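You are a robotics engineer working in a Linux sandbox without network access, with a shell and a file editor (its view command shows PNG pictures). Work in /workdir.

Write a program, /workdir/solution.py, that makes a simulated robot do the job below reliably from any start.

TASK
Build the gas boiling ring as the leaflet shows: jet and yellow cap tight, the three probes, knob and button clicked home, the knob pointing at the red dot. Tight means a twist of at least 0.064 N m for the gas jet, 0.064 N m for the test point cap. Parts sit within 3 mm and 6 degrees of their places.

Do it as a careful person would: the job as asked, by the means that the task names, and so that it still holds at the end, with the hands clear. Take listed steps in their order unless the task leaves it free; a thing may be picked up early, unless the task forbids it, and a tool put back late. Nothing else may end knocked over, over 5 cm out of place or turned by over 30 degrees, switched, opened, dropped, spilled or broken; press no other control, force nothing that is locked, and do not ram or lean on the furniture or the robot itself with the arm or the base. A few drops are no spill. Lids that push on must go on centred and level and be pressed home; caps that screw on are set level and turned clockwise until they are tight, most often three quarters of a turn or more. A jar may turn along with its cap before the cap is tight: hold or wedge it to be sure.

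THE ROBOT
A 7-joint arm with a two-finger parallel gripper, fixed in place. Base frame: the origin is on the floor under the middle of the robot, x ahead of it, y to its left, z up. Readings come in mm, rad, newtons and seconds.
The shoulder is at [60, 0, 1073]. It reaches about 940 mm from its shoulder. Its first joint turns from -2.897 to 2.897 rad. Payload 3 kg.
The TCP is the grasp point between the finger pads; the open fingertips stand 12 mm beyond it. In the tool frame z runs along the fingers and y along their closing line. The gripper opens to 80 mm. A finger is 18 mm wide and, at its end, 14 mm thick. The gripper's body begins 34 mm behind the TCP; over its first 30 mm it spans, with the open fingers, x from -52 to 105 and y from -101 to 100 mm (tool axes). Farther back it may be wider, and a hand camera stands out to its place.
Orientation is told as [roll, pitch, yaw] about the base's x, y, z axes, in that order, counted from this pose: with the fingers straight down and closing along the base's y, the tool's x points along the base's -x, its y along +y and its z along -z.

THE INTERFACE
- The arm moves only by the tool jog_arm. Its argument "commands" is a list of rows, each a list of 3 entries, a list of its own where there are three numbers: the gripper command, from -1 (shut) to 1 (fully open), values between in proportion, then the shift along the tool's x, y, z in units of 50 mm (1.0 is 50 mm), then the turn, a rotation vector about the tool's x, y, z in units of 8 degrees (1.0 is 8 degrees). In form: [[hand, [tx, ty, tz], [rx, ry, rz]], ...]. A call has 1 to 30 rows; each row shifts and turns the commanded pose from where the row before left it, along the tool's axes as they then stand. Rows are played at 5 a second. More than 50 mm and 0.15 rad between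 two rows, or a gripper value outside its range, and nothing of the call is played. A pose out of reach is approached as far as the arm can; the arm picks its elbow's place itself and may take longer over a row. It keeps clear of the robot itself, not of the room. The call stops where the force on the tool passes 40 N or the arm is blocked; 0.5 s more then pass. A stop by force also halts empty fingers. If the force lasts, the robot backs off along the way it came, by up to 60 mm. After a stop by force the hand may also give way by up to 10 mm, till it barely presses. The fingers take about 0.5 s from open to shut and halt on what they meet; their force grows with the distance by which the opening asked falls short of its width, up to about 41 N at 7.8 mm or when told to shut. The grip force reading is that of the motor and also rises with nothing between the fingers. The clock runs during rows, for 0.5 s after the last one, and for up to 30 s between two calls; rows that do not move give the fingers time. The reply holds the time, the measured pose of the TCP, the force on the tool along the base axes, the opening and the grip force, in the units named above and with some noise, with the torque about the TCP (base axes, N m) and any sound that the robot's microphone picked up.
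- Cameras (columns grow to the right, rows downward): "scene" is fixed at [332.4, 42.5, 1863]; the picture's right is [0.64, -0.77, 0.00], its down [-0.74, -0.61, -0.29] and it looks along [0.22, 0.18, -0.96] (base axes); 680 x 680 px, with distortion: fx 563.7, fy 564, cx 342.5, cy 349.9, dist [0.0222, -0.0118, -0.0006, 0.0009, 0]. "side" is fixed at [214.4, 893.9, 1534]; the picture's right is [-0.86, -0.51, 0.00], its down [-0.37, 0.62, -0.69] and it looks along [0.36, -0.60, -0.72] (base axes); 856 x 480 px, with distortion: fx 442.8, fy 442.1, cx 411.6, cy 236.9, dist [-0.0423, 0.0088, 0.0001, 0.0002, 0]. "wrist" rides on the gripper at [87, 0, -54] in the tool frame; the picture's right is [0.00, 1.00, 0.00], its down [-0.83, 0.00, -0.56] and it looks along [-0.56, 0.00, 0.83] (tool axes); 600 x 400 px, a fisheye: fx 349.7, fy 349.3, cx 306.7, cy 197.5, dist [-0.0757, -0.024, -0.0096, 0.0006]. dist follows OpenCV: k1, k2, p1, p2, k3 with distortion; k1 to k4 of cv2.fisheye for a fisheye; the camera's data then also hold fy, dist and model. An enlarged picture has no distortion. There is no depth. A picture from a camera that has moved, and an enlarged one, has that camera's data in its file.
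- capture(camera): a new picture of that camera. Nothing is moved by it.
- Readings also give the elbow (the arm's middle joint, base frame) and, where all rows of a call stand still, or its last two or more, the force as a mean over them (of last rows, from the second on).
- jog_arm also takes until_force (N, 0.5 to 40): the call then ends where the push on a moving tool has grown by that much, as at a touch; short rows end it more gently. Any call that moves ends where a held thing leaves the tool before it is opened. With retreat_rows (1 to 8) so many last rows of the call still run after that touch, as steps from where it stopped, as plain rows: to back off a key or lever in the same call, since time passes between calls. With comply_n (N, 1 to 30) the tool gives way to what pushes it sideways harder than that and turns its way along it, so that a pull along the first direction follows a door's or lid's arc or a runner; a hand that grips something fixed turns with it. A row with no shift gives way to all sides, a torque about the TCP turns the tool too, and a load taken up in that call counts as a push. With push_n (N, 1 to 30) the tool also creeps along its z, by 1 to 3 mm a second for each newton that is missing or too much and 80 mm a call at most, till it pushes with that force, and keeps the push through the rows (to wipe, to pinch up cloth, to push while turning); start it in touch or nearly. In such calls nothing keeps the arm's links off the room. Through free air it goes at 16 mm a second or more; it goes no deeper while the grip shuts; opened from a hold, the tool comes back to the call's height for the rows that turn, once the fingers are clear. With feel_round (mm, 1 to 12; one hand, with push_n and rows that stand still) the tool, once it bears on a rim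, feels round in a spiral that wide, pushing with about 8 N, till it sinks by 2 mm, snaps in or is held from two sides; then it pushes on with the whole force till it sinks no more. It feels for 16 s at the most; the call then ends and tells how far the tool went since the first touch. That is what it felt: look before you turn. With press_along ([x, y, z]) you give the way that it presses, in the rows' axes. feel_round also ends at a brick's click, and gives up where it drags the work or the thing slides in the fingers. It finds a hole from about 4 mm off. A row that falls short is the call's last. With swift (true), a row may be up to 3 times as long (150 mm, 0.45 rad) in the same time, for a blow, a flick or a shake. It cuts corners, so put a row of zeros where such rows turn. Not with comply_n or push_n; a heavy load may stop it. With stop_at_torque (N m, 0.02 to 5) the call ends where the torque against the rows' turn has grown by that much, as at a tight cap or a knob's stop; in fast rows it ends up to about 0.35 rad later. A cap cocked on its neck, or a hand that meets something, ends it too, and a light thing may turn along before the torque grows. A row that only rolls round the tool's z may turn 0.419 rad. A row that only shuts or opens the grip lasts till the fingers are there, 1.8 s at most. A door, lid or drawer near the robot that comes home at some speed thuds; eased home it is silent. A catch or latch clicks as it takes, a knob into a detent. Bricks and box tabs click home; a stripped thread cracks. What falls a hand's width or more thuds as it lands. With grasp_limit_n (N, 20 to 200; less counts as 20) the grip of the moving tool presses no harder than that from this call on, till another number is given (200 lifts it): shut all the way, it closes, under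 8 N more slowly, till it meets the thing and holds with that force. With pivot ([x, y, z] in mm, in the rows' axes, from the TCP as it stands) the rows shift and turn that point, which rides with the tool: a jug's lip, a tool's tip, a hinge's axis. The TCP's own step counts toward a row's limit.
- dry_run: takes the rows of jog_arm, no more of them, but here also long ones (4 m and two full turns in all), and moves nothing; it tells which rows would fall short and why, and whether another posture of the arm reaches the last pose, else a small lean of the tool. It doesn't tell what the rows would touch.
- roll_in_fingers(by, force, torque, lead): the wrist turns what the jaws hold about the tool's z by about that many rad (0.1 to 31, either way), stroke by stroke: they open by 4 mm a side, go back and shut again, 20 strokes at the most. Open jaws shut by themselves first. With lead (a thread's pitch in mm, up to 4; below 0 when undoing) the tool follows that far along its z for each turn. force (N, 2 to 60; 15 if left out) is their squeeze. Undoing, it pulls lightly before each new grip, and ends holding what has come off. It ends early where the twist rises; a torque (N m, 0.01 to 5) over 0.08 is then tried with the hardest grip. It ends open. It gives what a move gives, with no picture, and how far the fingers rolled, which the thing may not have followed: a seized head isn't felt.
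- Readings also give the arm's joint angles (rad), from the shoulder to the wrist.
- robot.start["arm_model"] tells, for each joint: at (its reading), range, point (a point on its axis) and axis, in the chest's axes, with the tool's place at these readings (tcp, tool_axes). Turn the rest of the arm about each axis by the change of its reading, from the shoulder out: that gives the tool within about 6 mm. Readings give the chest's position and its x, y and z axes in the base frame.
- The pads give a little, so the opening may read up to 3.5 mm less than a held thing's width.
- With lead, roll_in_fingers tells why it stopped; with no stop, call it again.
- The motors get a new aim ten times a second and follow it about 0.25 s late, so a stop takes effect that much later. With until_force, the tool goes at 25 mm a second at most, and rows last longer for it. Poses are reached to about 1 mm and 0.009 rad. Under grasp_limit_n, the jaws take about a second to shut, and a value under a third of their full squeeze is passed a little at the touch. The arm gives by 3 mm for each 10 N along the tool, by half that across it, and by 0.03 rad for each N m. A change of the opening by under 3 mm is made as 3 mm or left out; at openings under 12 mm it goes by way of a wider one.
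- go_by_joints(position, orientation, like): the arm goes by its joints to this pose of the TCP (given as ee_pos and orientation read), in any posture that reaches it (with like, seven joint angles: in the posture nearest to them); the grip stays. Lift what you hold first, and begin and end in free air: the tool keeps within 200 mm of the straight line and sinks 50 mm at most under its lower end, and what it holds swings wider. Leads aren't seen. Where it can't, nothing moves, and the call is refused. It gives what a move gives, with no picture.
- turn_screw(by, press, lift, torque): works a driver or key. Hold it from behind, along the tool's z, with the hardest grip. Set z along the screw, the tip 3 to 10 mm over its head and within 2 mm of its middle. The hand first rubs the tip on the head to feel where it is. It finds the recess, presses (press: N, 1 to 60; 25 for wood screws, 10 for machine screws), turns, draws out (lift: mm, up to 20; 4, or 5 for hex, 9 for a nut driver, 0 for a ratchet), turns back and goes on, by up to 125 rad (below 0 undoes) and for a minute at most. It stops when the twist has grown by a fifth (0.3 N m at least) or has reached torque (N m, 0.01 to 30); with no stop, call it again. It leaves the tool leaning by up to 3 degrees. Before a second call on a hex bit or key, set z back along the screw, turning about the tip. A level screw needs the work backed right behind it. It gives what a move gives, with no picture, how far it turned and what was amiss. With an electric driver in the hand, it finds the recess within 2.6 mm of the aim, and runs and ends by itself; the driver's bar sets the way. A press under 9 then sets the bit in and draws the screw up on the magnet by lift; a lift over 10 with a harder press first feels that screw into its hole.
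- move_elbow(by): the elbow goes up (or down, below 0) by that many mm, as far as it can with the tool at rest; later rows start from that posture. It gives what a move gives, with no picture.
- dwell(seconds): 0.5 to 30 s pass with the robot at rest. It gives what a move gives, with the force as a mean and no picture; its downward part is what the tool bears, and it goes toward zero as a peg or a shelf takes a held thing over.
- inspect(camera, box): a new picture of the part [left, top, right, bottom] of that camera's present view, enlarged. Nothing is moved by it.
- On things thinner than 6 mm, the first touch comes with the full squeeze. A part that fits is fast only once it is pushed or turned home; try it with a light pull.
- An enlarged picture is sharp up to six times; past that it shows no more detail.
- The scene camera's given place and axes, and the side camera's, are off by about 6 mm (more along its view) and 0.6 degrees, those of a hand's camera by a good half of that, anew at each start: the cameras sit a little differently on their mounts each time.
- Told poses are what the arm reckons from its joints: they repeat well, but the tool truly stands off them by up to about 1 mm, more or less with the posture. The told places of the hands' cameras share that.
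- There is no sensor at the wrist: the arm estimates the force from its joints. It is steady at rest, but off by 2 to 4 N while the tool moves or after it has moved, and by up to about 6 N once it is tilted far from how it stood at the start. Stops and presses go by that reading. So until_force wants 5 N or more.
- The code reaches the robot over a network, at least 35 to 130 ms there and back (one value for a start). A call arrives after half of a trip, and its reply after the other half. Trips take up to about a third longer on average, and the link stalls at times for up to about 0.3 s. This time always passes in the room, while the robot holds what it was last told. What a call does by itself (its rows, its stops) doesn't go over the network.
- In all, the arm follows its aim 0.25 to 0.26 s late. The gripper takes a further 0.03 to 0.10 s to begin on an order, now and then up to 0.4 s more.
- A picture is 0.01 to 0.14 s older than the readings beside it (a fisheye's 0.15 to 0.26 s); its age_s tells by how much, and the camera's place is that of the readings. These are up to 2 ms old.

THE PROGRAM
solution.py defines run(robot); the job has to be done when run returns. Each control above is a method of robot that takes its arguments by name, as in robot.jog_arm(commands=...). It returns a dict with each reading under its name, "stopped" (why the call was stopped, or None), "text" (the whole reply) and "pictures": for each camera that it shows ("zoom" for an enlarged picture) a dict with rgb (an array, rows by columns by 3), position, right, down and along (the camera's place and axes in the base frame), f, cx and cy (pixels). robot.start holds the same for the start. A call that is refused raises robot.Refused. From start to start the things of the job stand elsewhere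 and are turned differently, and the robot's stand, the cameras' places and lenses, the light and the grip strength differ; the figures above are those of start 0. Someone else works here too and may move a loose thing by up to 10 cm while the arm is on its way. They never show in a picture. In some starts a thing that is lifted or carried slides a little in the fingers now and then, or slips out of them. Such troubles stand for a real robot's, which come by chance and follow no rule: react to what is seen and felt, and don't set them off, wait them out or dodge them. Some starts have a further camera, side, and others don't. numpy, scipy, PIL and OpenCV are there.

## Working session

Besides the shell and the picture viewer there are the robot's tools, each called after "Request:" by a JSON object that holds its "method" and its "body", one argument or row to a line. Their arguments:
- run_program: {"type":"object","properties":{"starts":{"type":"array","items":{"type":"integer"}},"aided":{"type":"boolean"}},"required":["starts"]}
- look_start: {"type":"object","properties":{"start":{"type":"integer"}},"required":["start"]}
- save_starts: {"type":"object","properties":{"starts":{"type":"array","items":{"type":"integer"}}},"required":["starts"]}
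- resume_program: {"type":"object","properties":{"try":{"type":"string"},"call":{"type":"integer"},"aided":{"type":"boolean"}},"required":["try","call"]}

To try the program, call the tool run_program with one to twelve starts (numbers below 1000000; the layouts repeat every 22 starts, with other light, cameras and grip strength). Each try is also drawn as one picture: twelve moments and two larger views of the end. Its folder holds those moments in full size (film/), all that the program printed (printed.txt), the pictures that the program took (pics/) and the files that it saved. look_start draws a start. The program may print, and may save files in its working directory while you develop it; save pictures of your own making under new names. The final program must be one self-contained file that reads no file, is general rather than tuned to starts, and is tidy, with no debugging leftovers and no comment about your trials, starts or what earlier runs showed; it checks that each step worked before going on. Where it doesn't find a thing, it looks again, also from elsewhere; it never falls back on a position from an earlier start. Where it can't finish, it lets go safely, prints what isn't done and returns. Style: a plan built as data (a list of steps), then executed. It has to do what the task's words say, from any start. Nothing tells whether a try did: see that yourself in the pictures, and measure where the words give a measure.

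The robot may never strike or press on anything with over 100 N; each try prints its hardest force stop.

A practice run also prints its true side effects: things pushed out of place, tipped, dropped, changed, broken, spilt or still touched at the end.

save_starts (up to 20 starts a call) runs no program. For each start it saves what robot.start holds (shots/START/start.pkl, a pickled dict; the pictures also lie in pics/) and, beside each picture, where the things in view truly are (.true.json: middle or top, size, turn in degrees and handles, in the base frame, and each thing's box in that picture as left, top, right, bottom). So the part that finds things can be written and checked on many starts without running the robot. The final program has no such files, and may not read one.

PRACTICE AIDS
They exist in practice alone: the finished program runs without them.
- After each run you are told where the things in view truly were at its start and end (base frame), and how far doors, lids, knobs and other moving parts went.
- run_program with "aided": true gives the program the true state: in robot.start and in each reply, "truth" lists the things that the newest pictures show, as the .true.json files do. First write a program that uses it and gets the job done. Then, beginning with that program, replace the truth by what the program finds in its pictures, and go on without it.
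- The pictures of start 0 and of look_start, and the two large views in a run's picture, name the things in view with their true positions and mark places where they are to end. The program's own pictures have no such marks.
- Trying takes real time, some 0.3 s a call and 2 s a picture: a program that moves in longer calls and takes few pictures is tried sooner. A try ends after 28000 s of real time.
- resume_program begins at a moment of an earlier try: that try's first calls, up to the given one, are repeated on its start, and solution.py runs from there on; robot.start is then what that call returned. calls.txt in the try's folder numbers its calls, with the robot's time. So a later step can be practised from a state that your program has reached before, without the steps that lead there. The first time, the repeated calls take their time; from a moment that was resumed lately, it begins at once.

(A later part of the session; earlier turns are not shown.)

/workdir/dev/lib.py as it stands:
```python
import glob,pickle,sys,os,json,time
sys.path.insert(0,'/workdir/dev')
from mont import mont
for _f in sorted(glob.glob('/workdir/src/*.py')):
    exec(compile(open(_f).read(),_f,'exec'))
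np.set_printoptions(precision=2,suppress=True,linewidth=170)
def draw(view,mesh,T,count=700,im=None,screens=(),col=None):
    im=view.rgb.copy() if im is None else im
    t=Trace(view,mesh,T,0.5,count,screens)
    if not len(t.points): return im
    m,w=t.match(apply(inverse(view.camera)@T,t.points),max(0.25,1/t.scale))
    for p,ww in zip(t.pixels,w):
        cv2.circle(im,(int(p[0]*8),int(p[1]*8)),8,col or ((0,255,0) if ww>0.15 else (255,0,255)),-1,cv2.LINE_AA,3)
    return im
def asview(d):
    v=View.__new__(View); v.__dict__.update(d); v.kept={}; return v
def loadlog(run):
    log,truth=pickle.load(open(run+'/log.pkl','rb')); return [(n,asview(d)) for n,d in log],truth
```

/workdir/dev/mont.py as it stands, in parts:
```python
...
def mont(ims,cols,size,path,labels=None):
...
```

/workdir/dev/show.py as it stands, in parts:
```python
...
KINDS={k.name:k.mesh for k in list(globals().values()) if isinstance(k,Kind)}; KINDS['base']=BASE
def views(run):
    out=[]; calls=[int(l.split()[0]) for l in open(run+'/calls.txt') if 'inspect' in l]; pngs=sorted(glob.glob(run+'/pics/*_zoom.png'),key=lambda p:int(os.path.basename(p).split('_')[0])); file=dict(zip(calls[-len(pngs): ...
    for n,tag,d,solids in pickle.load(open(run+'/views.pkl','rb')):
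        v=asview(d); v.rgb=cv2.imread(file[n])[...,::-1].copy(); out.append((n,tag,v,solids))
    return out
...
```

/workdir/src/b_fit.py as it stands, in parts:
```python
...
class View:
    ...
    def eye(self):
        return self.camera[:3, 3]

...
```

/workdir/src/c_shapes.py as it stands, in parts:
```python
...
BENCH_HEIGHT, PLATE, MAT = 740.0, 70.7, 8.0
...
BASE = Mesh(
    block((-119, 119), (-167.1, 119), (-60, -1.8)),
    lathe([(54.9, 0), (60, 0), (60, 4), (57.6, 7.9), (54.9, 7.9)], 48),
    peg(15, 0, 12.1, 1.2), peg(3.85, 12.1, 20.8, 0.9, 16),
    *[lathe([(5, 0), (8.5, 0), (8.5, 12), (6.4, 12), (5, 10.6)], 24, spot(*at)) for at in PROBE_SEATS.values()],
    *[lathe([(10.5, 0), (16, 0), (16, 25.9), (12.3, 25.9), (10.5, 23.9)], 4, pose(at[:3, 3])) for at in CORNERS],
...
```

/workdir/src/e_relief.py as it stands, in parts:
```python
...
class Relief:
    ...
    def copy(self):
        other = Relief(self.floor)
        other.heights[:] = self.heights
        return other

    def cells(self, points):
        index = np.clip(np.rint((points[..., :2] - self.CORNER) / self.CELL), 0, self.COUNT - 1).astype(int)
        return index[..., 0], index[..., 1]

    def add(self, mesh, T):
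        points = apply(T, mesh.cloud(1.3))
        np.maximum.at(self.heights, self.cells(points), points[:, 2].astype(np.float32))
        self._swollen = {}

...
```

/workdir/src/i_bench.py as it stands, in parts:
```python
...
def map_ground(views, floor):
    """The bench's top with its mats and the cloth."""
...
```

Request:
{"method": "run_program", "body": {
  "starts": [0,5,19,8,11,1],
  "aided": true
}}

```text
start 0: the program ran to its end; ended at 205 s after 77 calls; force stops 0; side effects: none; picture: runs/020_start0/film.png
truly, at the start (base frame, mm): gas boiling ring middle [679.0, 238.0, 788.0], turned -96.0 degrees; spill ring middle [700.0, 573.0, 757.0], turned -87.0 degrees; burner body middle [473.0, 680.0, 767.0], turned -10.0 degrees; flame ring middle [546.0, 584.0, 757.0], turned -156.0 degrees; burner cap middle [505.0, 466.0, 756.0], turned 43.0 degrees; pan rest middle [749.0, 45.0, 787.0], turned 2.0 degrees; pan rest middle [751.0, -15.0, 787.0], turned 2.0 degrees; pan rest middle [753.0, -75.0, 787.0], turned 2.0 degrees; pan rest middle [754.0, -135.0, 787.0], turned 2.0 degrees; knob bezel middle [587.0, -238.0, 744.0], turned -38.0 degrees; gas jet middle [687.0, -148.0, 755.0], turned 91.0 degrees; igniter middle [653.0, -18.0, 774.0], turned -88.0 degrees; thermocouple middle [654.0, -73.0, 776.0], turned -88.0 degrees; pilot burner middle [651.0, 37.0, 773.0], turned -88.0 degrees; gas knob middle [509.0, -43.0, 762.0], turned 125.0 degrees; spark button middle [600.0, -99.0, 756.0], turned -88.0 degrees
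truly, at the end (base frame, mm): gas boiling ring middle [679.0, 238.0, 788.0], turned -96.0 degrees; spill ring middle [700.0, 573.0, 757.0], turned -87.0 degrees; burner body middle [473.0, 680.0, 767.0], turned -10.0 degrees; flame ring middle [546.0, 584.0, 757.0], turned -156.0 degrees; burner cap middle [505.0, 466.0, 756.0], turned 43.0 degrees; pan rest middle [749.0, 45.0, 787.0], turned 2.0 degrees; pan rest middle [751.0, -15.0, 787.0], turned 2.0 degrees; pan rest middle [753.0, -75.0, 787.0], turned 2.0 degrees; pan rest middle [754.0, -135.0, 787.0], turned 2.0 degrees; knob bezel middle [587.0, -238.0, 744.0], turned -38.0 degrees; gas jet middle [694.0, 237.0, 836.0], turned 142.0 degrees; igniter middle [653.0, -18.0, 774.0], turned -88.0 degrees; thermocouple middle [654.0, -73.0, 776.0], turned -88.0 degrees; pilot burner middle [651.0, 37.0, 773.0], turned -88.0 degrees; gas knob middle [509.0, -43.0, 762.0], turned 125.0 degrees; spark button middle [600.0, -99.0, 756.0], turned -88.0 degrees
not done: test point cap

start 5: the program ran to its end; ended at 189 s after 41 calls; force stops 0; side effects: none; picture: runs/020_start5/film.png
truly, at the start (base frame, mm): gas boiling ring middle [567.0, 293.0, 788.0], turned -93.0 degrees; spill ring middle [596.0, 628.0, 757.0], turned 76.0 degrees; burner body middle [376.0, 668.0, 767.0], turned -178.0 degrees; flame ring middle [436.0, 564.0, 757.0], turned 85.0 degrees; burner cap middle [378.0, 478.0, 752.0], turned -65.0 degrees; pan rest middle [638.0, 75.0, 787.0], turned 0.0 degrees; pan rest middle [638.0, 15.0, 787.0], turned 0.0 degrees; pan rest middle [638.0, -45.0, 787.0], turned 0.0 degrees; pan rest middle [638.0, -105.0, 787.0], turned 0.0 degrees; knob bezel middle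 [467.0, -181.0, 744.0], turned 8.0 degrees; gas jet middle [645.0, -191.0, 747.0], turned -37.0 degrees; igniter middle [540.0, 15.0, 774.0], turned -90.0 degrees; thermocouple middle [540.0, -40.0, 776.0], turned -90.0 degrees; pilot burner middle [540.0, 70.0, 773.0], turned -90.0 degrees; gas knob middle [384.0, -44.0, 761.0], turned -67.0 degrees; spark button middle [485.0, -65.0, 756.0], turned -90.0 degrees
truly, at the end (base frame, mm): gas boiling ring middle [567.0, 293.0, 788.0], turned -93.0 degrees; spill ring middle [596.0, 628.0, 757.0], turned 76.0 degrees; burner body middle [376.0, 668.0, 767.0], turned -178.0 degrees; flame ring middle [436.0, 564.0, 757.0], turned 85.0 degrees; burner cap middle [378.0, 478.0, 752.0], turned -65.0 degrees; pan rest middle [638.0, 75.0, 787.0], turned 0.0 degrees; pan rest middle [638.0, 15.0, 787.0], turned 0.0 degrees; pan rest middle [638.0, -45.0, 787.0], turned 0.0 degrees; pan rest middle [638.0, -105.0, 787.0], turned 0.0 degrees; knob bezel middle [467.0, -181.0, 744.0], turned 8.0 degrees; gas jet middle [645.0, -191.0, 747.0], turned -37.0 degrees; igniter middle [540.0, 15.0, 774.0], turned -90.0 degrees; thermocouple middle [540.0, -40.0, 776.0], turned -90.0 degrees; pilot burner middle [540.0, 70.0, 773.0], turned -90.0 degrees; gas knob middle [384.0, -44.0, 761.0], turned -67.0 degrees; spark button middle [485.0, -65.0, 756.0], turned -90.0 degrees
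gas jet: no hold takes the gas jet to its seat
gas jet: no hold takes the gas jet to its seat
gas jet: no hold takes the gas jet to its seat
not done: gas jet

start 19: the program did not end by itself; ended at 88 s after 26 calls; force stops 0; side effects: none; picture: runs/020_start19/film.png
truly, at the start (base frame, mm): gas boiling ring middle [641.0, 227.0, 788.0], turned 87.0 degrees; spill ring middle [696.0, 518.0, 757.0], turned -97.0 degrees; burner body middle [543.0, 678.0, 767.0], turned -5.0 degrees; flame ring middle [499.0, 529.0, 757.0], turned 123.0 degrees; burner cap middle [502.0, 413.0, 756.0], turned -27.0 degrees; pan rest middle [738.0, 18.0, 787.0], turned 1.0 degrees; pan rest middle [739.0, -42.0, 787.0], turned 1.0 degrees; pan rest middle [741.0, -102.0, 787.0], turned 1.0 degrees; pan rest middle [742.0, -162.0, 787.0], turned 1.0 degrees; knob bezel middle [473.0, 15.0, 749.0], turned -134.0 degrees; gas jet middle [756.0, -248.0, 747.0], turned 17.0 degrees; igniter middle [641.0, -44.0, 774.0], turned -89.0 degrees; thermocouple middle [642.0, -99.0, 776.0], turned -89.0 degrees; pilot burner middle [640.0, 10.0, 773.0], turned -89.0 degrees; gas knob middle [524.0, -94.0, 762.0], turned -168.0 degrees; spark button middle [588.0, -126.0, 756.0], turned -89.0 degrees
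truly, at the end (base frame, mm): gas boiling ring middle [641.0, 227.0, 788.0], turned 87.0 degrees; spill ring middle [696.0, 518.0, 757.0], turned -97.0 degrees; burner body middle [543.0, 678.0, 767.0], turned -5.0 degrees; flame ring middle [499.0, 529.0, 757.0], turned 123.0 degrees; burner cap middle [502.0, 413.0, 756.0], turned -27.0 degrees; pan rest middle [738.0, 18.0, 787.0], turned 1.0 degrees; pan rest middle [739.0, -42.0, 787.0], turned 1.0 degrees; pan rest middle [741.0, -102.0, 787.0], turned 1.0 degrees; pan rest middle [742.0, -162.0, 787.0], turned 1.0 degrees; knob bezel middle [473.0, 15.0, 749.0], turned -134.0 degrees; gas jet middle [756.0, -248.0, 747.0], turned 17.0 degrees; igniter middle [641.0, -44.0, 774.0], turned -89.0 degrees; thermocouple middle [642.0, -99.0, 776.0], turned -89.0 degrees; pilot burner middle [640.0, 10.0, 773.0], turned -89.0 degrees; gas knob middle [524.0, -94.0, 762.0], turned -168.0 degrees; spark button middle [588.0, -126.0, 756.0], turned -89.0 degrees

start 8: the program ran to its end; ended at 465 s after 138 calls; force stops 0; side effects: none; picture: runs/020_start8/film.png
truly, at the start (base frame, mm): gas boiling ring middle [365.0, 560.0, 788.0], turned -52.0 degrees; spill ring middle [177.0, 788.0, 757.0], turned 46.0 degrees; burner body middle [-92.0, 806.0, 762.0], turned -168.0 degrees; flame ring middle [71.0, 700.0, 757.0], turned -45.0 degrees; burner cap middle [124.0, 597.0, 756.0], turned -9.0 degrees; pan rest middle [587.0, 497.0, 787.0], turned 44.0 degrees; pan rest middle [629.0, 454.0, 787.0], turned 44.0 degrees; pan rest middle [671.0, 411.0, 787.0], turned 44.0 degrees; pan rest middle [713.0, 368.0, 787.0], turned 44.0 degrees; knob bezel middle [593.0, 121.0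, 744.0], turned 57.0 degrees; gas jet middle [730.0, 314.0, 749.0], turned 55.0 degrees; igniter middle [558.0, 386.0, 774.0], turned -46.0 degrees; thermocouple middle [597.0, 346.0, 776.0], turned -46.0 degrees; pilot burner middle [520.0, 425.0, 773.0], turned -46.0 degrees; gas knob middle [510.0, 268.0, 762.0], turned 0.0 degrees; spark button middle [575.0, 290.0, 756.0], turned -46.0 degrees
truly, at the end (base frame, mm): gas boiling ring middle [365.0, 560.0, 788.0], turned -52.0 degrees; spill ring middle [177.0, 788.0, 757.0], turned 46.0 degrees; burner body middle [-92.0, 806.0, 762.0], turned -168.0 degrees; flame ring middle [71.0, 700.0, 757.0], turned -45.0 degrees; burner cap middle [124.0, 597.0, 756.0], turned -9.0 degrees; pan rest middle [587.0, 497.0, 787.0], turned 44.0 degrees; pan rest middle [629.0, 454.0, 787.0], turned 44.0 degrees; pan rest middle [671.0, 411.0, 787.0], turned 44.0 degrees; pan rest middle [713.0, 368.0, 787.0], turned 44.0 degrees; knob bezel middle [593.0, 121.0, 744.0], turned 57.0 degrees; gas jet middle [730.0, 314.0, 749.0], turned 55.0 degrees; igniter middle [558.0, 386.0, 774.0], turned -46.0 degrees; thermocouple middle [597.0, 346.0, 776.0], turned -46.0 degrees; pilot burner middle [520.0, 425.0, 773.0], turned -46.0 degrees; gas knob middle [510.0, 268.0, 762.0], turned 0.0 degrees; spark button middle [575.0, 290.0, 756.0], turned -46.0 degrees
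gas jet: the gas jet is no longer where it was seen
gas jet: the gas jet is no longer where it was seen
gas jet: the gas jet is no longer where it was seen
not done: gas jet

start 11: the program ran to its end; ended at 160 s after 59 calls; force stops 0; side effects: none; picture: runs/020_start11/film.png
truly, at the start (base frame, mm): gas boiling ring middle [669.0, 240.0, 788.0], turned -90.0 degrees; spill ring middle [703.0, 563.0, 757.0], turned -22.0 degrees; burner body middle [505.0, 724.0, 762.0], turned 101.0 degrees; flame ring middle [484.0, 558.0, 754.0], turned 120.0 degrees; burner cap middle [486.0, 451.0, 749.0], turned -136.0 degrees; pan rest middle [746.0, 39.0, 787.0], turned 3.0 degrees; pan rest middle [750.0, -21.0, 787.0], turned 3.0 degrees; pan rest middle [753.0, -80.0, 787.0], turned 3.0 degrees; pan rest middle [757.0, -140.0, 787.0], turned 3.0 degrees; knob bezel middle [492.0, -132.0, 749.0], turned 174.0 degrees; gas jet middle [694.0, -175.0, 755.0], turned 29.0 degrees; igniter middle [651.0, -26.0, 774.0], turned -87.0 degrees; thermocouple middle [655.0, -81.0, 776.0], turned -87.0 degrees; pilot burner middle [648.0, 28.0, 773.0], turned -87.0 degrees; gas knob middle [544.0, -48.0, 762.0], turned 44.0 degrees; spark button middle [647.0, -119.0, 756.0], turned -3.0 degrees
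truly, at the end (base frame, mm): gas boiling ring middle [669.0, 240.0, 788.0], turned -90.0 degrees; spill ring middle [703.0, 563.0, 757.0], turned -22.0 degrees; burner body middle [505.0, 724.0, 762.0], turned 101.0 degrees; flame ring middle [484.0, 558.0, 754.0], turned 120.0 degrees; burner cap middle [486.0, 451.0, 749.0], turned -136.0 degrees; pan rest middle [746.0, 39.0, 787.0], turned 3.0 degrees; pan rest middle [750.0, -21.0, 787.0], turned 3.0 degrees; pan rest middle [753.0, -80.0, 787.0], turned 3.0 degrees; pan rest middle [757.0, -140.0, 787.0], turned 3.0 degrees; knob bezel middle [492.0, -132.0, 749.0], turned 174.0 degrees; gas jet middle [694.0, -175.0, 755.0], turned 29.0 degrees; igniter middle [651.0, -26.0, 774.0], turned -87.0 degrees; thermocouple middle [655.0, -81.0, 776.0], turned -87.0 degrees; pilot burner middle [648.0, 28.0, 773.0], turned -87.0 degrees; gas knob middle [544.0, -48.0, 762.0], turned 44.0 degrees; spark button middle [647.0, -119.0, 756.0], turned -3.0 degrees
score < SURE and not self.examine(part):
                                 ~~~~~~~~~~~~^^^^^^
  File "solution.py", line 1421, in examine
    view = self.look(part.middle, 190 + 0.5 * size, 45 + 0.55 * size, unlike=unlike)
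  File "solution.py", line 1352, in look
    self.hand.approach(self.eyes.viewpoint(self.bench.relief(), point, distance, slant, unlike))
                       ~~~~~~~~~~~~~~~~~~~^^^^^^^^^^^^^^^^^^^^^^^^^^^^^^^^^^^^^^^^^^^^^^^^^^^^^
  File "solution.py", line 655, in viewpoint
    raise Hitch('there is no place to look from')
<run_path>.Hitch: there is no place to look from

start 1: the program ran to its end; ended at 199 s after 77 calls; force stops 0; side effects: ring case is still touched; picture: runs/020_start1/film.png
truly, at the start (base frame, mm): gas boiling ring middle [526.0, 307.0, 788.0], turned -85.0 degrees; spill ring middle [597.0, 595.0, 757.0], turned -90.0 degrees; burner body middle [365.0, 634.0, 762.0], turned -164.0 degrees; flame ring middle [445.0, 595.0, 757.0], turned -90.0 degrees; burner cap middle [408.0, 501.0, 756.0], turned 6.0 degrees; pan rest middle [633.0, 68.0, 787.0], turned 0.0 degrees; pan rest middle [632.0, 8.0, 787.0], turned 0.0 degrees; pan rest middle [632.0, -52.0, 787.0], turned 0.0 degrees; pan rest middle [632.0, -112.0, 787.0], turned 0.0 degrees; knob bezel middle [442.0, 37.0, 752.0], turned 56.0 degrees; gas jet middle [575.0, -195.0, 747.0], turned -24.0 degrees; igniter middle [534.0, 9.0, 774.0], turned -90.0 degrees; thermocouple middle [534.0, -46.0, 776.0], turned -90.0 degrees; pilot burner middle [534.0, 64.0, 773.0], turned -90.0 degrees; gas knob middle [375.0, -46.0, 760.0], turned 108.0 degrees; spark button middle [479.0, -71.0, 756.0], turned -90.0 degrees
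truly, at the end (base frame, mm): gas boiling ring middle [526.0, 307.0, 788.0], turned -85.0 degrees; spill ring middle [597.0, 595.0, 757.0], turned -90.0 degrees; burner body middle [365.0, 634.0, 762.0], turned -164.0 degrees; flame ring middle [445.0, 595.0, 757.0], turned -90.0 degrees; burner cap middle [408.0, 501.0, 756.0], turned 6.0 degrees; pan rest middle [633.0, 68.0, 787.0], turned 0.0 degrees; pan rest middle [632.0, 8.0, 787.0], turned 0.0 degrees; pan rest middle [632.0, -52.0, 787.0], turned 0.0 degrees; pan rest middle [632.0, -112.0, 787.0], turned 0.0 degrees; knob bezel middle [442.0, 37.0, 752.0], turned 56.0 degrees; gas jet middle [541.0, 309.0, 836.0], turned 120.0 degrees; igniter middle [534.0, 9.0, 774.0], turned -90.0 degrees; thermocouple middle [534.0, -46.0, 776.0], turned -90.0 degrees; pilot burner middle [534.0, 64.0, 773.0], turned -90.0 degrees; gas knob middle [375.0, -46.0, 760.0], turned 108.0 degrees; spark button middle [479.0, -71.0, 756.0], turned -90.0 degrees
not done: test point cap
```

```bash
cd /workdir; tail -5 runs/020_start19/printed.txt; tail -3 runs/020_start19/trace.txt; ls runs/020_start19; free -m; for n in 5 8 11; do echo == $n; grep -vE "^\[[0-9]+\] (find_base|calib)" runs/020_start$n/trace.txt | grep -E "jet|find_parts|HITCH|plan|HALT|refine|False" | head -24 | cut -c1-160; done; for n in 0 1; do echo == $n; sed -n '/find_parts/,$p' runs/020_start$n/trace.txt | grep -v "^\[[0-9]*\]       " | cut -c1-170; done
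```

```text
[25]       gas jet 0.40 at [ 755.6 -248.6  748.5] tilt 90 err [-0.4 -0.6  1.5] truetilt 90
[25]       igniter 0.37 at [639.9 -44.3 774.4] tilt 2 err [-1.1 -0.3  0.4] truetilt 0
[25]       thermocouple 0.26 at [639.3 -96.6 775.9] tilt 0 err [-2.7  2.4 -0.1] truetilt 0
calls.txt
film
film.png
pics
printed.txt
solution.py
trace.txt
               total        used        free      shared  buff/cache   available
Mem:            3984         344        3636          13         222        3640
Swap:              0           0           0
== 5
[25] find_parts 182s wanted 16 found 16
[25]       gas jet 0.45 at [ 645.2 -190.1  748.4] tilt 90 err [0.2 0.9 1.4] truetilt 90
[27]   refine thermocouple True 0.44 at [539.7 -40.3 775.7] tilt 1 err [-0.3 -0.3 -0.3] truetilt 0
[29]   refine igniter True 0.44 at [539.7  14.5 775.1] tilt 1 err [-0.3 -0.5  1.1] truetilt 0
[31]   refine gas jet True 0.50 at [ 644.4 -190.9  748.8] tilt 90 err [-0.6  0.1  1.8] truetilt 90
[31]   plan none
[31] HITCH no hold takes the gas jet to its seat
[33]   RECOVERED False
[35]   refine gas jet True 0.50 at [ 644.1 -190.8  748.8] tilt 90 err [-0.9  0.2  1.8] truetilt 90
[35]   plan none
[35] HITCH no hold takes the gas jet to its seat
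[37]   RECOVERED False
[39]   refine gas jet True 0.51 at [ 644.5 -190.8  749.1] tilt 90 err [-0.5  0.2  2.1] truetilt 90
[39]   plan none
[39] HITCH no hold takes the gas jet to its seat
[41]   RECOVERED False
[41] STEP gas jet False clock 189 real 570
== 8
[32] find_parts 179s wanted 16 found 16
[32]       gas jet 0.30 at [728.9 318.6 756.1] tilt 89 err [-1.1  4.6  7.1] truetilt 126
[34]   refine gas jet True 0.32 at [728.5 316.1 756. ] tilt 92 err [-1.5  2.1  7. ] truetilt 126
[36]   refine thermocouple True 0.22 at [594.2 350.7 783.8] tilt 0 err [-2.8  4.7  7.8] truetilt 0
[39]   refine burner body True 0.68 at [-94.6 803.3 769.9] tilt 0 err [-2.6 -2.7  7.9] truetilt 0
[41]   refine igniter False 0.21 at [-136.9 1024.3  781.6] tilt 2 err [-694.9  638.3    7.6] truetilt 0
[53] find_parts 23s wanted 1 found 1
[56]   refine igniter False 0.23 at [459.9 654.9 753.5] tilt 90 err [-98.1 268.9 -20.5] truetilt 0
[59]   refine gas jet True 0.30 at [726.5 313.5 756. ] tilt 91 err [-3.5 -0.5  7. ] truetilt 126
[59]   plan none
[59]   HALT [405.1 490.9 826.8] [ 0.7 -0.7  0. ]
[59]   plan cost 18.1 at [-10.   0.  21.] hold lean 90 tool x [-0.9  0.5  0. ] z [-0.1 -0.1 -1. ]
[63]   refine gas jet False 0.30 at [726.5 313.5 756. ] tilt 91 err [-3.5 -0.5  7. ] truetilt 126
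[63] HITCH the gas jet is no longer where it was seen
[65]   RECOVERED False
[67]   refine gas jet False 0.30 at [726.5 313.5 756. ] tilt 91 err [-3.5 -0.5  7. ] truetilt 126
[69] find_parts 8s wanted 2 found 2
[69]       gas jet 0.25 at [732. 313. 756.] tilt 90 err [ 2. -1.  7.] truetilt 126
[71]   refine gas jet False 0.25 at [732. 313. 756.] tilt 90 err [ 2. -1.  7.] truetilt 126
[85] find_parts 21s wanted 1 found 1
[85]       gas jet 0.30 at [518.4 591.2 806.9] tilt 89 err [-211.6  277.2   57.9] truetilt 126
[88]   refine gas jet True 0.25 at [526.9 598.  806.9] tilt 90 err [-203.1  284.    57.9] truetilt 126
[90]   refine gas jet True 0.27 at [528.5 598.9 807.1] tilt 90 err [-201.5  284.9   58.1] truetilt 126
[90]   plan none
== 11
[26] find_parts 92s wanted 16 found 15
[26]       gas jet 0.32 at [ 695.  -175.3  755.6] tilt 91 err [ 1.  -0.3  0.6] truetilt 90
[29]   refine pan rest False 0.37 at [ 515.5 1017.3  787.3] tilt 0 err [-230.5  978.3    0.3] truetilt 2
[32]   refine spark button True 0.59 at [ 647.9 -119.   754.9] tilt 0 err [ 0.9  0.  -1.1] truetilt 0
[34]   refine igniter True 0.41 at [652.1 -27.2 774. ] tilt 1 err [ 1.1 -1.2  0. ] truetilt 0
[36]   refine pan rest True 0.57 at [751.  -19.8 786.2] tilt 2 err [ 1.   1.2 -0.8] truetilt 2
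[38]   refine gas jet True 0.56 at [ 695.9 -175.7  755.4] tilt 91 err [ 1.9 -0.7  0.4] truetilt 90
[40]   refine gas knob True 0.51 at [544.8 -48.6 761.8] tilt 1 err [ 0.8 -0.6 -0.2] truetilt 0
[43]   refine burner body True 0.64 at [507.  724.2 763.1] tilt 0 err [2.  0.2 1.1] truetilt 0
[45]   refine burner cap True 0.36 at [492.9 450.8 753.7] tilt 0 err [ 6.9 -0.2  4.7] truetilt 4
[48]   refine thermocouple True 0.38 at [656.  -81.3 774.9] tilt 1 err [ 1.  -0.3 -1.1] truetilt 0
[59] find_parts 68s wanted 2 found 1
[59] HITCH there is no place to look from
== 0
[25] find_parts 190s wanted 16 found 16
[27]   refine gas jet True 0.60 at [ 687.2 -147.7  755.9] tilt 90 err [0.2 0.3 0.9] truetilt 90
[29]   refine thermocouple True 0.22 at [656.4 -68.3 776.1] tilt 0 err [2.4 4.7 0.1] truetilt 0
[31]   refine igniter True 0.46 at [653.3 -16.9 774.5] tilt 1 err [0.3 1.1 0.5] truetilt 0
[34]   refine gas jet True 0.54 at [ 686.9 -147.6  755.9] tilt 90 err [-0.1  0.4  0.9] truetilt 90
[34]   plan none
[34]   HALT [ 525.3 -127.9  756.1] [-0. -1.  0.]
[34]   plan cost 13.8 at [-7.9 -0.8  8.2] hold lean 103 tool x [0.8 0.5 0.3] z [ 0.2  0.1 -1. ]
[38]   refine gas jet True 0.54 at [ 686.7 -147.5  756.2] tilt 90 err [-0.3  0.5  1.2] truetilt 90
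[38]   plan cost 13.8 at [-7.9 -0.8  8.2] hold lean 103 tool x [0.8 0.5 0.3] z [ 0.2  0.1 -1. ]
[43]   lower 0.4 [-0.7  0.3] F [0.4, -1.4, -0.2]
[44]   grasp 20.7/23 [-8.1 -4.1  6.5]
[51]     jog_arm {'until_force': 7.0} [524.7, -135.3, 768.8] F [1.8, 0.2, 0.5] w 14.1 ['stopped in row 3: touch']
[51]   lower 6.4 [-0.1  0. ] F [1.8, 0.2, 0.5]
[52]    MOVED gas jet [ 3.  2. -2.] tilt 90 90
[55]   refine gas jet True 0.60 at [ 528.1 -134.7  755.5] tilt 90 err [0.1 0.3 0.5] truetilt 90
[55]   plan cost 5.5 at [-8.5 -0.  15. ] hold lean 35 tool x [-0.3  0.5  0.8] z [-0.4  0.7 -0.6]
[58]   refine gas jet True 0.71 at [ 527.7 -135.   756.3] tilt 90 err [-0.3 -0.   1.3] truetilt 90
[58]   plan cost 5.1 at [-8.5  0.  13.5] hold lean 35 tool x [-0.3  0.5  0.8] z [-0.4  0.7 -0.6]
[63]   lower -0.2 [0.6 0.7] F [0.5, 1.1, -0.1]
[64]   grasp 15.9/16 [ 0.6 -1.  15.7]
[67]   gauge [ 1.7 -0.8  0.5] [-10.3   4.5 -13.1] 0.22 0.50 n27 at [693.5 237.1 864.4] tilt 5 err [ 2.5 -2.9  0.4] truetilt 2
[67]      base 0.43 [-0.4  0.5  0.2]
[71]   lower 0.2 [-0.6 -0. ] F [-1.3, -1.0, 0.3]
[72]   gauge [0.2 0.1 0.2] [-0.3  0.3 -1. ] 0.38 0.45 n27 at [692.6 237.4 846.2] tilt 1 err [ 1.6 -3.6  0.2] truetilt 3
[72]      base 0.45 [ 0.1 -0.   0.4]
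[75]     jog_arm {'until_force': 7.0} [691.0, 229.4, 845.7] F [-0.6, -0.5, 0.4] w 14.1 ['stopped in row 5: touch']
[75]   lower 10.6 [0.4 0.2] F [-0.6, -0.5, 0.4]
[76]     jog_arm {'push_n': 8, 'feel_round': 4} [692.3, 225.3, 840.2] F [-0.1, -0.3, -0.3] w 14.1 ['stopped in row 12: it sank and bears again, or is held from two sides'
[76]   offer 3.1
[77] STEP gas jet True clock 205 real 485
== 1
[28] find_parts 177s wanted 16 found 16
[30]   refine thermocouple True 0.46 at [534.4 -46.  775.4] tilt 1 err [ 0.4 -0.  -0.6] truetilt 0
[32]   refine igniter True 0.48 at [534.2   8.1 774.8] tilt 1 err [ 0.2 -0.9  0.8] truetilt 0
[34]   refine gas jet True 0.57 at [ 575.4 -195.1  748. ] tilt 90 err [ 0.4 -0.1  1. ] truetilt 90
[34]   plan none
[34]   HALT [508.8 385.8 818.9] [0. 1. 0.]
[34]   plan cost 11.2 at [-6.9  0.   9.5] hold lean 90 tool x [-0.4  0.9 -0. ] z [ 0. -0. -1.]
[37]   refine gas jet True 0.55 at [ 575.4 -195.7  746.8] tilt 90 err [ 0.4 -0.7 -0.2] truetilt 90
[37]   plan cost 12.2 at [-6.9  0.   9.5] hold lean 90 tool x [-0.4  0.9 -0. ] z [ 0. -0. -1.]
[42]   lower 0.1 [ 0.3 -0. ] F [0.9, -0.3, 0.8]
[43]   grasp 21.6/25 [6.9 6.5 7. ]
[52]   lower -0.1 [-0.1  0. ] F [2.1, 0.7, 0.6]
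[53]    MOVED gas jet [-2. -2.  0.] tilt 90 90
[56]   refine gas jet True 0.52 at [507.5 392.8 819.1] tilt 90 err [ 0.5 -1.2  2.1] truetilt 90
[56]   plan cost 5.1 at [-7.   0.  16.5] hold lean 30 tool x [-0.  -0.5  0.9] z [ 0.  -0.9 -0.5]
[59]   refine gas jet True 0.72 at [506.  393.  816.6] tilt 90 err [-1.  -1.  -0.4] truetilt 90
[59]   plan cost 5.4 at [-8.5  0.  16.5] hold lean 30 tool x [ 0.  -0.5  0.9] z [ 0.  -0.9 -0.5]
[64]   lower 0.3 [0.5 0. ] F [1.8, -1.7, 0.6]
[65]   grasp 15.9/16 [ 0.8  0.5 18.7]
[68]   gauge [ 0.3 -1.1 -0.6] [-22.8   0.7 -39.8] 0.45 0.52 n27 at [541.6 308.4 866.9] tilt 1 err [ 0.6  0.4 -0.1] truetilt 1
[68]      base 0.42 [-0.1 -0.3 -0.4]
[72]   lower -0.7 [-0.7 -0.2] F [-0.1, 0.3, 0.8]
[73]   gauge [0.2 0.4 0. ] [-1.7  0.6 -2.5] 0.56 0.56 n27 at [539.2 307.8 845. ] tilt 1 err [ 0.2 -0.2  0. ] truetilt 1
[73]      base 0.46 [ 0.1 -0.1  0.1]
[76]     jog_arm {'until_force': 7.0} [536.2, 300.2, 842.9] F [3.2, 4.0, 2.4] w 14.0 ['stopped in row 5: touch']
[76]   lower 6.1 [-0.1 -0.3] F [3.2, 4.0, 2.4]
[76]   offer 4.1
[77] STEP gas jet True clock 199 real 441
```

```bash
cd /workdir && grep -hE "find_base|calib" runs/020_start8/trace.txt runs/020_start11/trace.txt runs/020_start19/trace.txt runs/020_start5/trace.txt; sed -n '/find_parts/,/refine/p' runs/020_start11/trace.txt | head -19 | cut -c1-120; cat > dev/t11.py <<'E'
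from show import *
ims=[]
for run in sys.argv[1:]:
    V=views(run); T=[v for n,t,v,s in V if t=='tile']; T=list({v.number:v for v in T}.values())[:5]
    base=[s for n,t,v,s in V if t=='cal'][0][0][1]; g=map_ground(T,base[2,3]-PLATE); g.add(BASE,base)
    for n,P in [s for n,t,v,s in V if t=='tile'][0]: g.add(KINDS[n],P)
    i,j=g.cells(base[:3,3]); h=np.pad(g.heights,300,'edge')[i+50:i+550,j-100:j+600][::-1,::-1]
    ims.append(cv2.applyColorMap((np.sqrt(np.clip(h-738,0,200)/200)*255).astype(np.uint8),cv2.COLORMAP_TURBO)[...,::-1].copy())
cv2.imwrite('v/a.png',cv2.resize(np.vstack([np.hstack(ims[k:k+2]) for k in range(0,len(ims),2)])[...,::-1],None,fx=.85,fy=.85))
E
python dev/t11.py runs/020_start5 runs/020_start8 runs/020_start11 runs/020_start1 && echo ok
```

```text
[2] find_base [723.7  96.4 811.5] 0.08
[5] find_base [546.9 345.4 802.9] 0.10
[8] find_base [ 478.1 -130.3  814.9] 0.07
[11] find_base [374.9 562.5 813.3] 0.43
[13] find_base [382.1 564.4 814.7] 0.43
[20] calibrate [375.9 569.7 818.2] [3.5 1.1 2. ] [-6.2  8.5  3.7] 0.40
[2] find_base [564.9 -86.3 811.1] 0.07
[4] find_base [689.6 240.7 805.2] 0.43
[6] find_base [688.4 241.3 806.7] 0.45
[14] calibrate [685.1 240.  809.8] [ 1.1 -3.9 -1.4] [-3.8  1.4  2.1] 0.34
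[2] find_base [555.5 151.9 799.3] 0.10
[4] find_base [623.3 230.3 813.8] 0.42
[6] find_base [623.7 231.  812.2] 0.44
[13] calibrate [625.3 228.1 810.7] [-0.9 -0.3  5.4] [-0.7 -5.9 -2.7] 0.44
[2] find_base [520.   -1.3 804.7] 0.09
[4] find_base [582.1 293.8 802.6] 0.45
[6] find_base [581.9 293.7 802.5] 0.46
[13] calibrate [580.8 292.  810.6] [-1.2  4.6 -4.4] [ 4.1 -0.5 -4.5] 0.42
[26] find_parts 92s wanted 16 found 15
[26]       pilot burner 0.48 at [649.   28.4 772. ] tilt 0 err [ 1.   0.4 -1. ] truetilt 0
[26]       pan rest 0.44 at [ 756.8 -138.6  787.1] tilt 2 err [-0.2  1.4  0.1] truetilt 2
[26]       spill ring 0.43 at [706.7 562.5 756.3] tilt 0 err [ 3.7 -0.5 -0.7] truetilt 0
[26]       knob bezel 0.43 at [ 496.7 -133.7  750.5] tilt 6 err [ 4.7 -1.7  1.5] truetilt 11
[26]       flame ring 0.41 at [485.1 557.2 756.6] tilt 12 err [ 1.1 -0.8  2.6] truetilt 14
[26]       pan rest 0.40 at [752.9 -79.9 787.3] tilt 0 err [-0.1  0.1  0.3] truetilt 2
[26]       pan rest 0.37 at [ 515.5 1017.3  787.3] tilt 0 err [-230.5  978.3    0.3] truetilt 2
[26]       spark button 0.36 at [ 647.3 -119.1  755. ] tilt 3 err [ 0.3 -0.1 -1. ] truetilt 0
[26]       igniter 0.35 at [652.3 -26.  773.5] tilt 2 err [ 1.3 -0.  -0.5] truetilt 0
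[26]       pan rest 0.35 at [764.5 -19.8 787.5] tilt 2 err [14.5  1.2  0.5] truetilt 2
[26]       gas jet 0.32 at [ 695.  -175.3  755.6] tilt 91 err [ 1.  -0.3  0.6] truetilt 90
[26]       gas knob 0.31 at [544.9 -48.6 761.4] tilt 2 err [ 0.9 -0.6 -0.6] truetilt 0
[26]       burner body 0.28 at [503.7 720.9 767.2] tilt 1 err [-1.3 -3.1  5.2] truetilt 0
[26]       burner cap 0.21 at [487.5 449.7 753.5] tilt 2 err [ 1.5 -1.3  4.5] truetilt 4
[26]       thermocouple 0.21 at [655.7 -81.3 775.1] tilt 0 err [ 0.7 -0.3 -0.9] truetilt 0
[29]   refine pan rest False 0.37 at [ 515.5 1017.3  787.3] tilt 0 err [-230.5  978.3    0.3] truetilt 2
[59] find_parts 68s wanted 2 found 1
[59]       pan rest 0.38 at [706.  930.4 787.4] tilt 0 err [-40.  891.4   0.4] truetilt 2
ok
```

View /workdir/v/a.png

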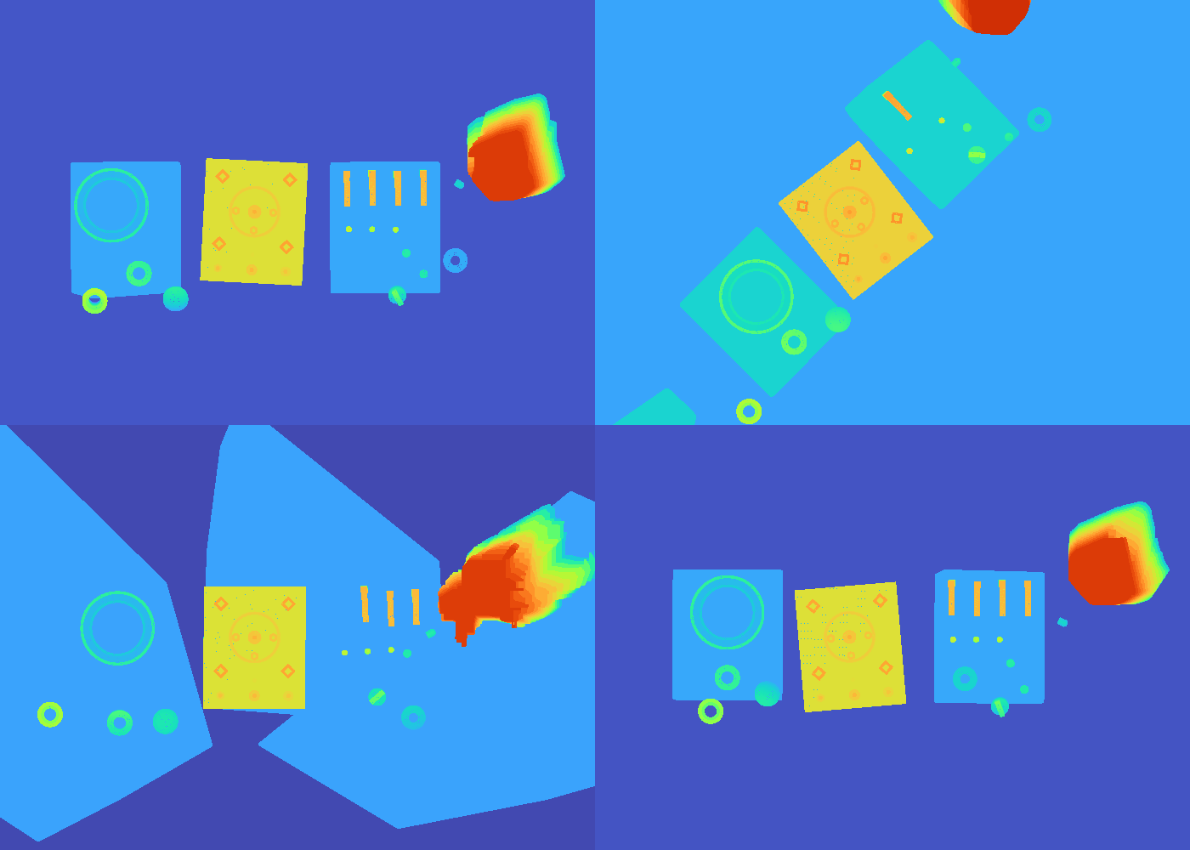

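```bash
cd /workdir && cat > dev/t12.py <<'E'
from show import *
ims=[]
for n,t,v,s in views('runs/020_start8'):
    if t=='cal': ims.append(draw(v,BASE,s[0][1],500)); print(v.eye.round(),v.camera[:3,2])
V=[v for n,t,v,s in views('runs/020_start8') if t=='tile']; ims+=V[2:5] and [v.rgb for v in V[2:5]]
V=[v for n,t,v,s in views('runs/020_start11') if t=='tile']
ims+=[V[0].rgb,V[2].rgb,V[4].rgb]
mont(ims,3,420,'v/a.png',['']*9)
z=set()
for n in range(22):
    T=json.load(open(sorted(glob.glob(f'shots/{n}/pics/*scene*.true.json'))[0])); T=T if isinstance(T,list) else T['things']
    S=pickle.load(open(f'shots/{n}/start.pkl','rb'))
    z|={(t['foot_top_z'][0],round(S['chest position'][2])) for t in T if t['name']=='gas boiling ring'}
print(z)
E
python dev/t12.py
```

```text
[ 289.  433. 1011.] [ 0.28  0.5  -0.82]
[ 470.  478. 1013.] [-0.49  0.27 -0.83]
[ 427.  660. 1012.] [-0.27 -0.5  -0.82]
{(740.0, 1073)}
```

View /workdir/v/a.png

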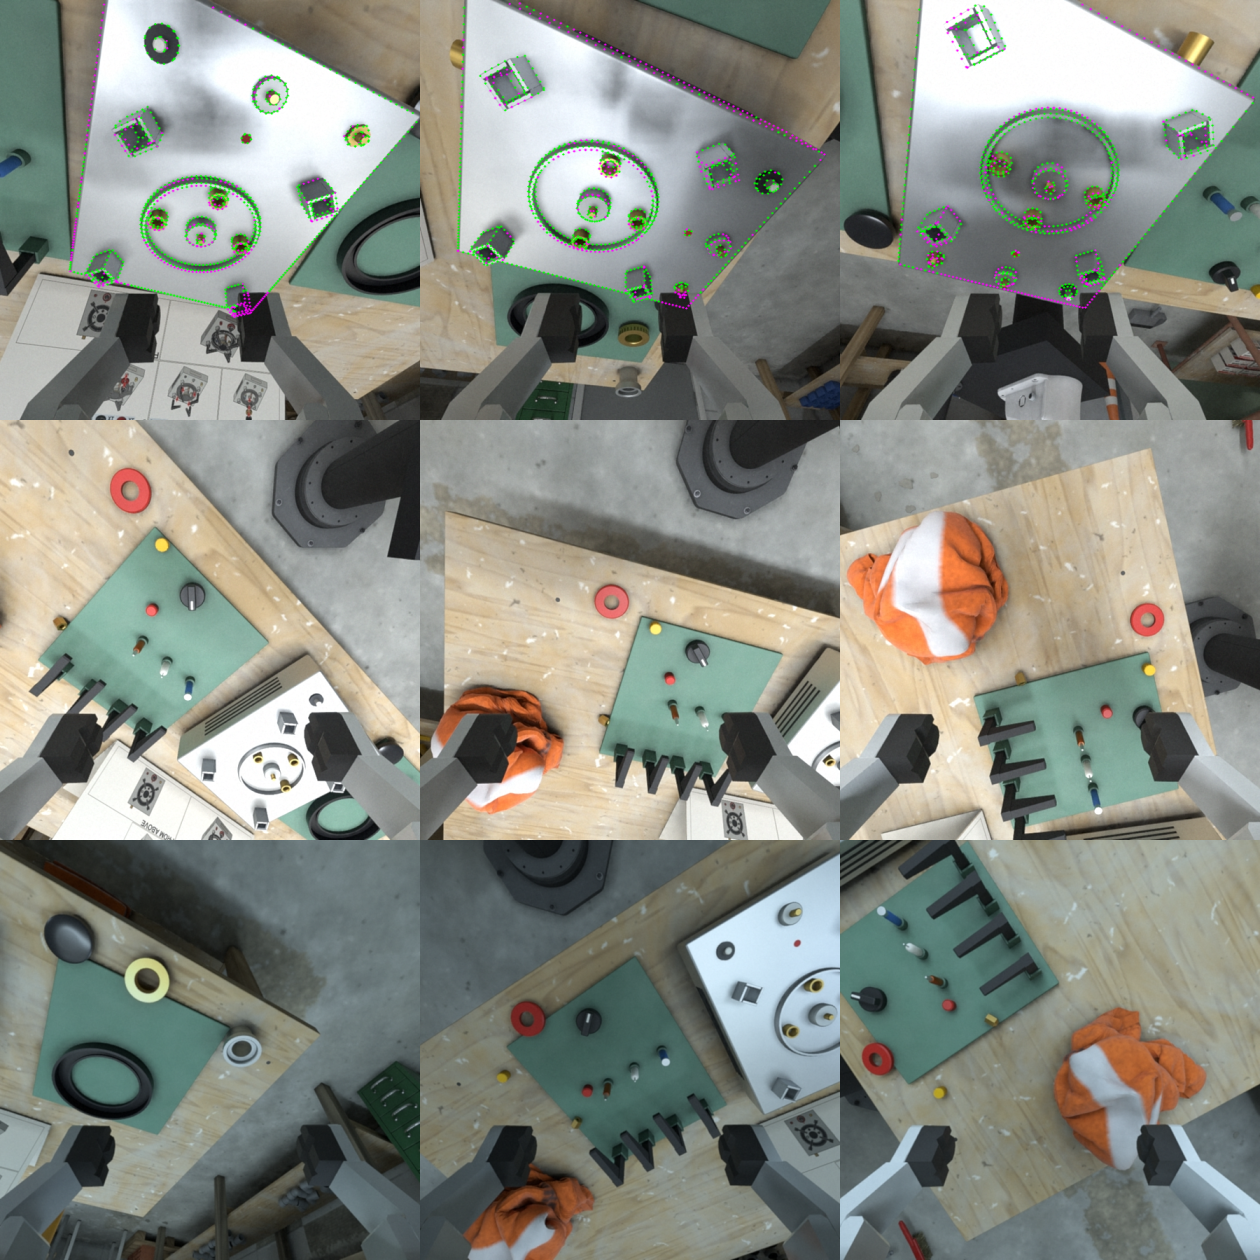

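```bash
cd /workdir && sed -n 75,158p src/b_fit.py; cat dev/t6.py | head -30; ls runs/014_start2 runs/013_start4
```

```text
    def sample(self, pixels, sigma=1.0, colour=None):
        grid = pixels.astype(np.float32).reshape(len(pixels), -1, 2)
        out = cv2.remap(self.smooth(sigma, colour), grid, None, cv2.INTER_LINEAR, borderMode=cv2.BORDER_REPLICATE)
        return out.reshape(*pixels.shape[:-1], -1)


class Trace:
    """A mesh's visible edges in one view, each with the picture's edges that cross its normal."""

    def __init__(self, view, mesh, T, reach, count, screens=(), colour=None):
        self.view, self.colour = view, colour
        eye = apply(inverse(T), view.eye)
        corners = view.project(apply(T, mesh.corners))
        low, high = np.clip(corners.min(0), 0, view.size), np.clip(corners.max(0), 0, view.size)
        focus = view.eye + view.rays((low + high) / 2) * np.linalg.norm(eye - mesh.corners.mean(0))
        self.scale = view.scale(focus)
        spacing = max(5 * np.linalg.norm(high - low) / count, 2.0) / self.scale
        edges, share, rim = mesh.outline(eye, spacing)
        points, tangents = mesh.along(edges, share)
        world = apply(T, points)
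        pixels = view.project(world)
        keep = view.inside(pixels, 4) & (apply(inverse(view.camera), world)[:, 2] > 10)
        for screen, S in screens:
            keep[keep] = ~screen.hides(apply(inverse(S), view.eye), apply(inverse(S), world[keep]))
        self.shown = keep.mean() if len(keep) else 0.0
        self.edges, self.share, self.rim = edges[keep], share[keep], rim[keep]
        self.points, self.pixels = points[keep], pixels[keep]
        way = unit(view.project(apply(T, self.points + 0.1 * tangents[keep])) - self.pixels)
        self.normals = way[:, ::-1] * [1, -1]
        self._search(way, reach * self.scale)

    def _search(self, way, reach):
        step = max(reach / 14, 0.7)
        half = int(max(reach / step, 4)) + 2
        if not len(way):
            self.offsets = self.strength = np.zeros((0, 2 * half - 3))
            return
        across = np.arange(-half, half + 1) * step
        sigma = max(0.9 * step, 1.0)
        grid = (self.pixels[:, None, None] + across[None, :, None, None] * self.normals[:, None, None]
                + np.array([-2.0, 0, 2.0])[None, None, :, None] * sigma * way[:, None, None])
        tones = self.view.sample(grid, sigma, self.colour)
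        slope = np.linalg.norm((tones[:, 2:] - tones[:, :-2]).mean(axis=2), axis=-1) / (2 * step)
        drift = np.linalg.norm(tones[:, 2:-2, 2] - tones[:, 2:-2, 0], axis=-1) / (4 * sigma)
        a, b, c = slope[:, :-2], slope[:, 1:-1], slope[:, 2:]
        contrast = np.maximum(b - 1.2 * drift, 0) * np.hypot(sigma, 1.2) * 1.45
        peak = (b > a) & (b >= c) & (contrast > 3.5)
        self.offsets = across[2:-2] + step * 0.5 * (a - c) / np.minimum(a - 2 * b + c, -1e-6)
        self.strength = np.where(peak, contrast / (contrast + 12), 0)

    def match(self, seen, tolerance):
        """The misses (mm) of the points, given in camera axes, and the weight of each."""
        moved = self.slide(seen)
        miss = moved[:, None] - self.offsets / self.scale
        worth = self.strength / (1 + (miss / tolerance) ** 2)
        best = np.argmax(worth, axis=1)[:, None]
        miss = np.take_along_axis(miss, best, 1)[:, 0]
        return miss, np.take_along_axis(self.strength, best, 1)[:, 0] / (1 + (miss / tolerance) ** 2) ** 2

    def support(self, seen, tolerance):
        """How well the picture's edges bear out the points (0 to 1)."""
        weights = self.match(seen, max(tolerance, 1 / self.scale))[1]
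        return float(weights.sum() / (len(weights) + 5))

    def slide(self, seen):
        return np.sum((self.view.flatten(seen) - self.pixels) * self.normals, axis=1) / self.scale


def adjust(traces, seen, values, spread, reach, centre=0.0, rounds=5):
    """Robust least squares: seen(values) gives each trace's points in its camera's axes."""
    values, spread = np.array(values, float), np.array(spread, float)
    nudges = np.diag(np.minimum(spread * 1e-2, 1e-3))
    now = seen(values)
    moved = np.concatenate([t.slide(p) for t, p in zip(traces, now)])
    slopes = np.array([(np.concatenate([t.slide(p) for t, p in zip(traces, seen(values + d))]) - moved) / d.sum()
                       for d in nudges]).T
    for tolerance in reach * np.geomspace(0.7, 0.25, rounds):
        pairs = [t.match(p, max(tolerance, 0.6 / t.scale)) for t, p in zip(traces, now)]
        miss, weight = (np.concatenate(part) for part in zip(*pairs))
        weight = weight / (reach * 0.8) ** 2
        normal = slopes.T @ (slopes * weight[:, None]) + np.diag(spread ** -2)
        values -= np.linalg.solve(normal, slopes.T @ (miss * weight) + (values - centre) / spread ** 2)
        now = seen(values)
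    return values
from show import *
KK={k.name:k for k in list(globals().values()) if isinstance(k,Kind)}
ims=[];rng=np.random.default_rng(0)
V={n:v for n,t,v,s in views('runs/015_start3')}
g=Relief(739.8)
for n in (30,38,42):
    T,s=recognise(JET,[V[n]],np.array([527,-283,747.]),20,g,(False,True)); print(n,apply(T,JET.mesh.middle),T[2,:3],s)
for r in sorted(glob.glob('runs/01[34]_start*')):
    L,truth=loadlog(r)
    b=[t for t in truth if t['name']=='gas boiling ring'][0]
    T,s=find_base(L[0][1],np.array([b['centre'][0]+70,b['centre'][1]-60,810]))
    base,M,sc=calibrate(T,[v for n,v in L if n in('over','base')]+[v for n,v in L if n=='tile'][1:3])
    for n,v in L: v.camera=v.told@M
    g=map_ground([v for n,v in L if n=='tile'],740.)
    row=[];t0=time.time()
    for name in KK:
        vs=[v for n,v in L if n==name]
        if not vs: continue
        t=[t for t in truth if t['name']==name][0]; k=KK[name]; known=[]
        for i in range(len(vs)):
            T,s=recognise(k,vs[:i+1],np.add(t['centre'],rng.normal(0,3,3)),20 if i==0 else 8,g,(False,True),known); known=[T]
            row.append(f"{name[-4:]}:{s[-1]:.2f}/{np.linalg.norm(apply(T,k.mesh.middle)-t['centre']):.0f}/{np.degrees(angle_between(T[:3,2],Z))-t['tilt']:.0f}")
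            if k is JET:
                h=vs[i].project(apply(T,k.mesh.middle)).astype(int); w=int(vs[i].scale(T[:3,3])*18); ims.append(draw(vs[i],k.mesh,T,100)[max(h[1]-w,0):h[1]+w,max(h[0]-w,0):h[0]+w])
            vs[i].kept={}
    print(r[-7:],' '.join(row),round(time.time()-t0))
mont(ims,8,200,'v/a.png')
runs/013_start4:
calls.txt
film
film.png
log.pkl
pics
printed.txt
solution.py

runs/014_start2:
calls.txt
film
film.png
log.pkl
pics
printed.txt
solution.py
```

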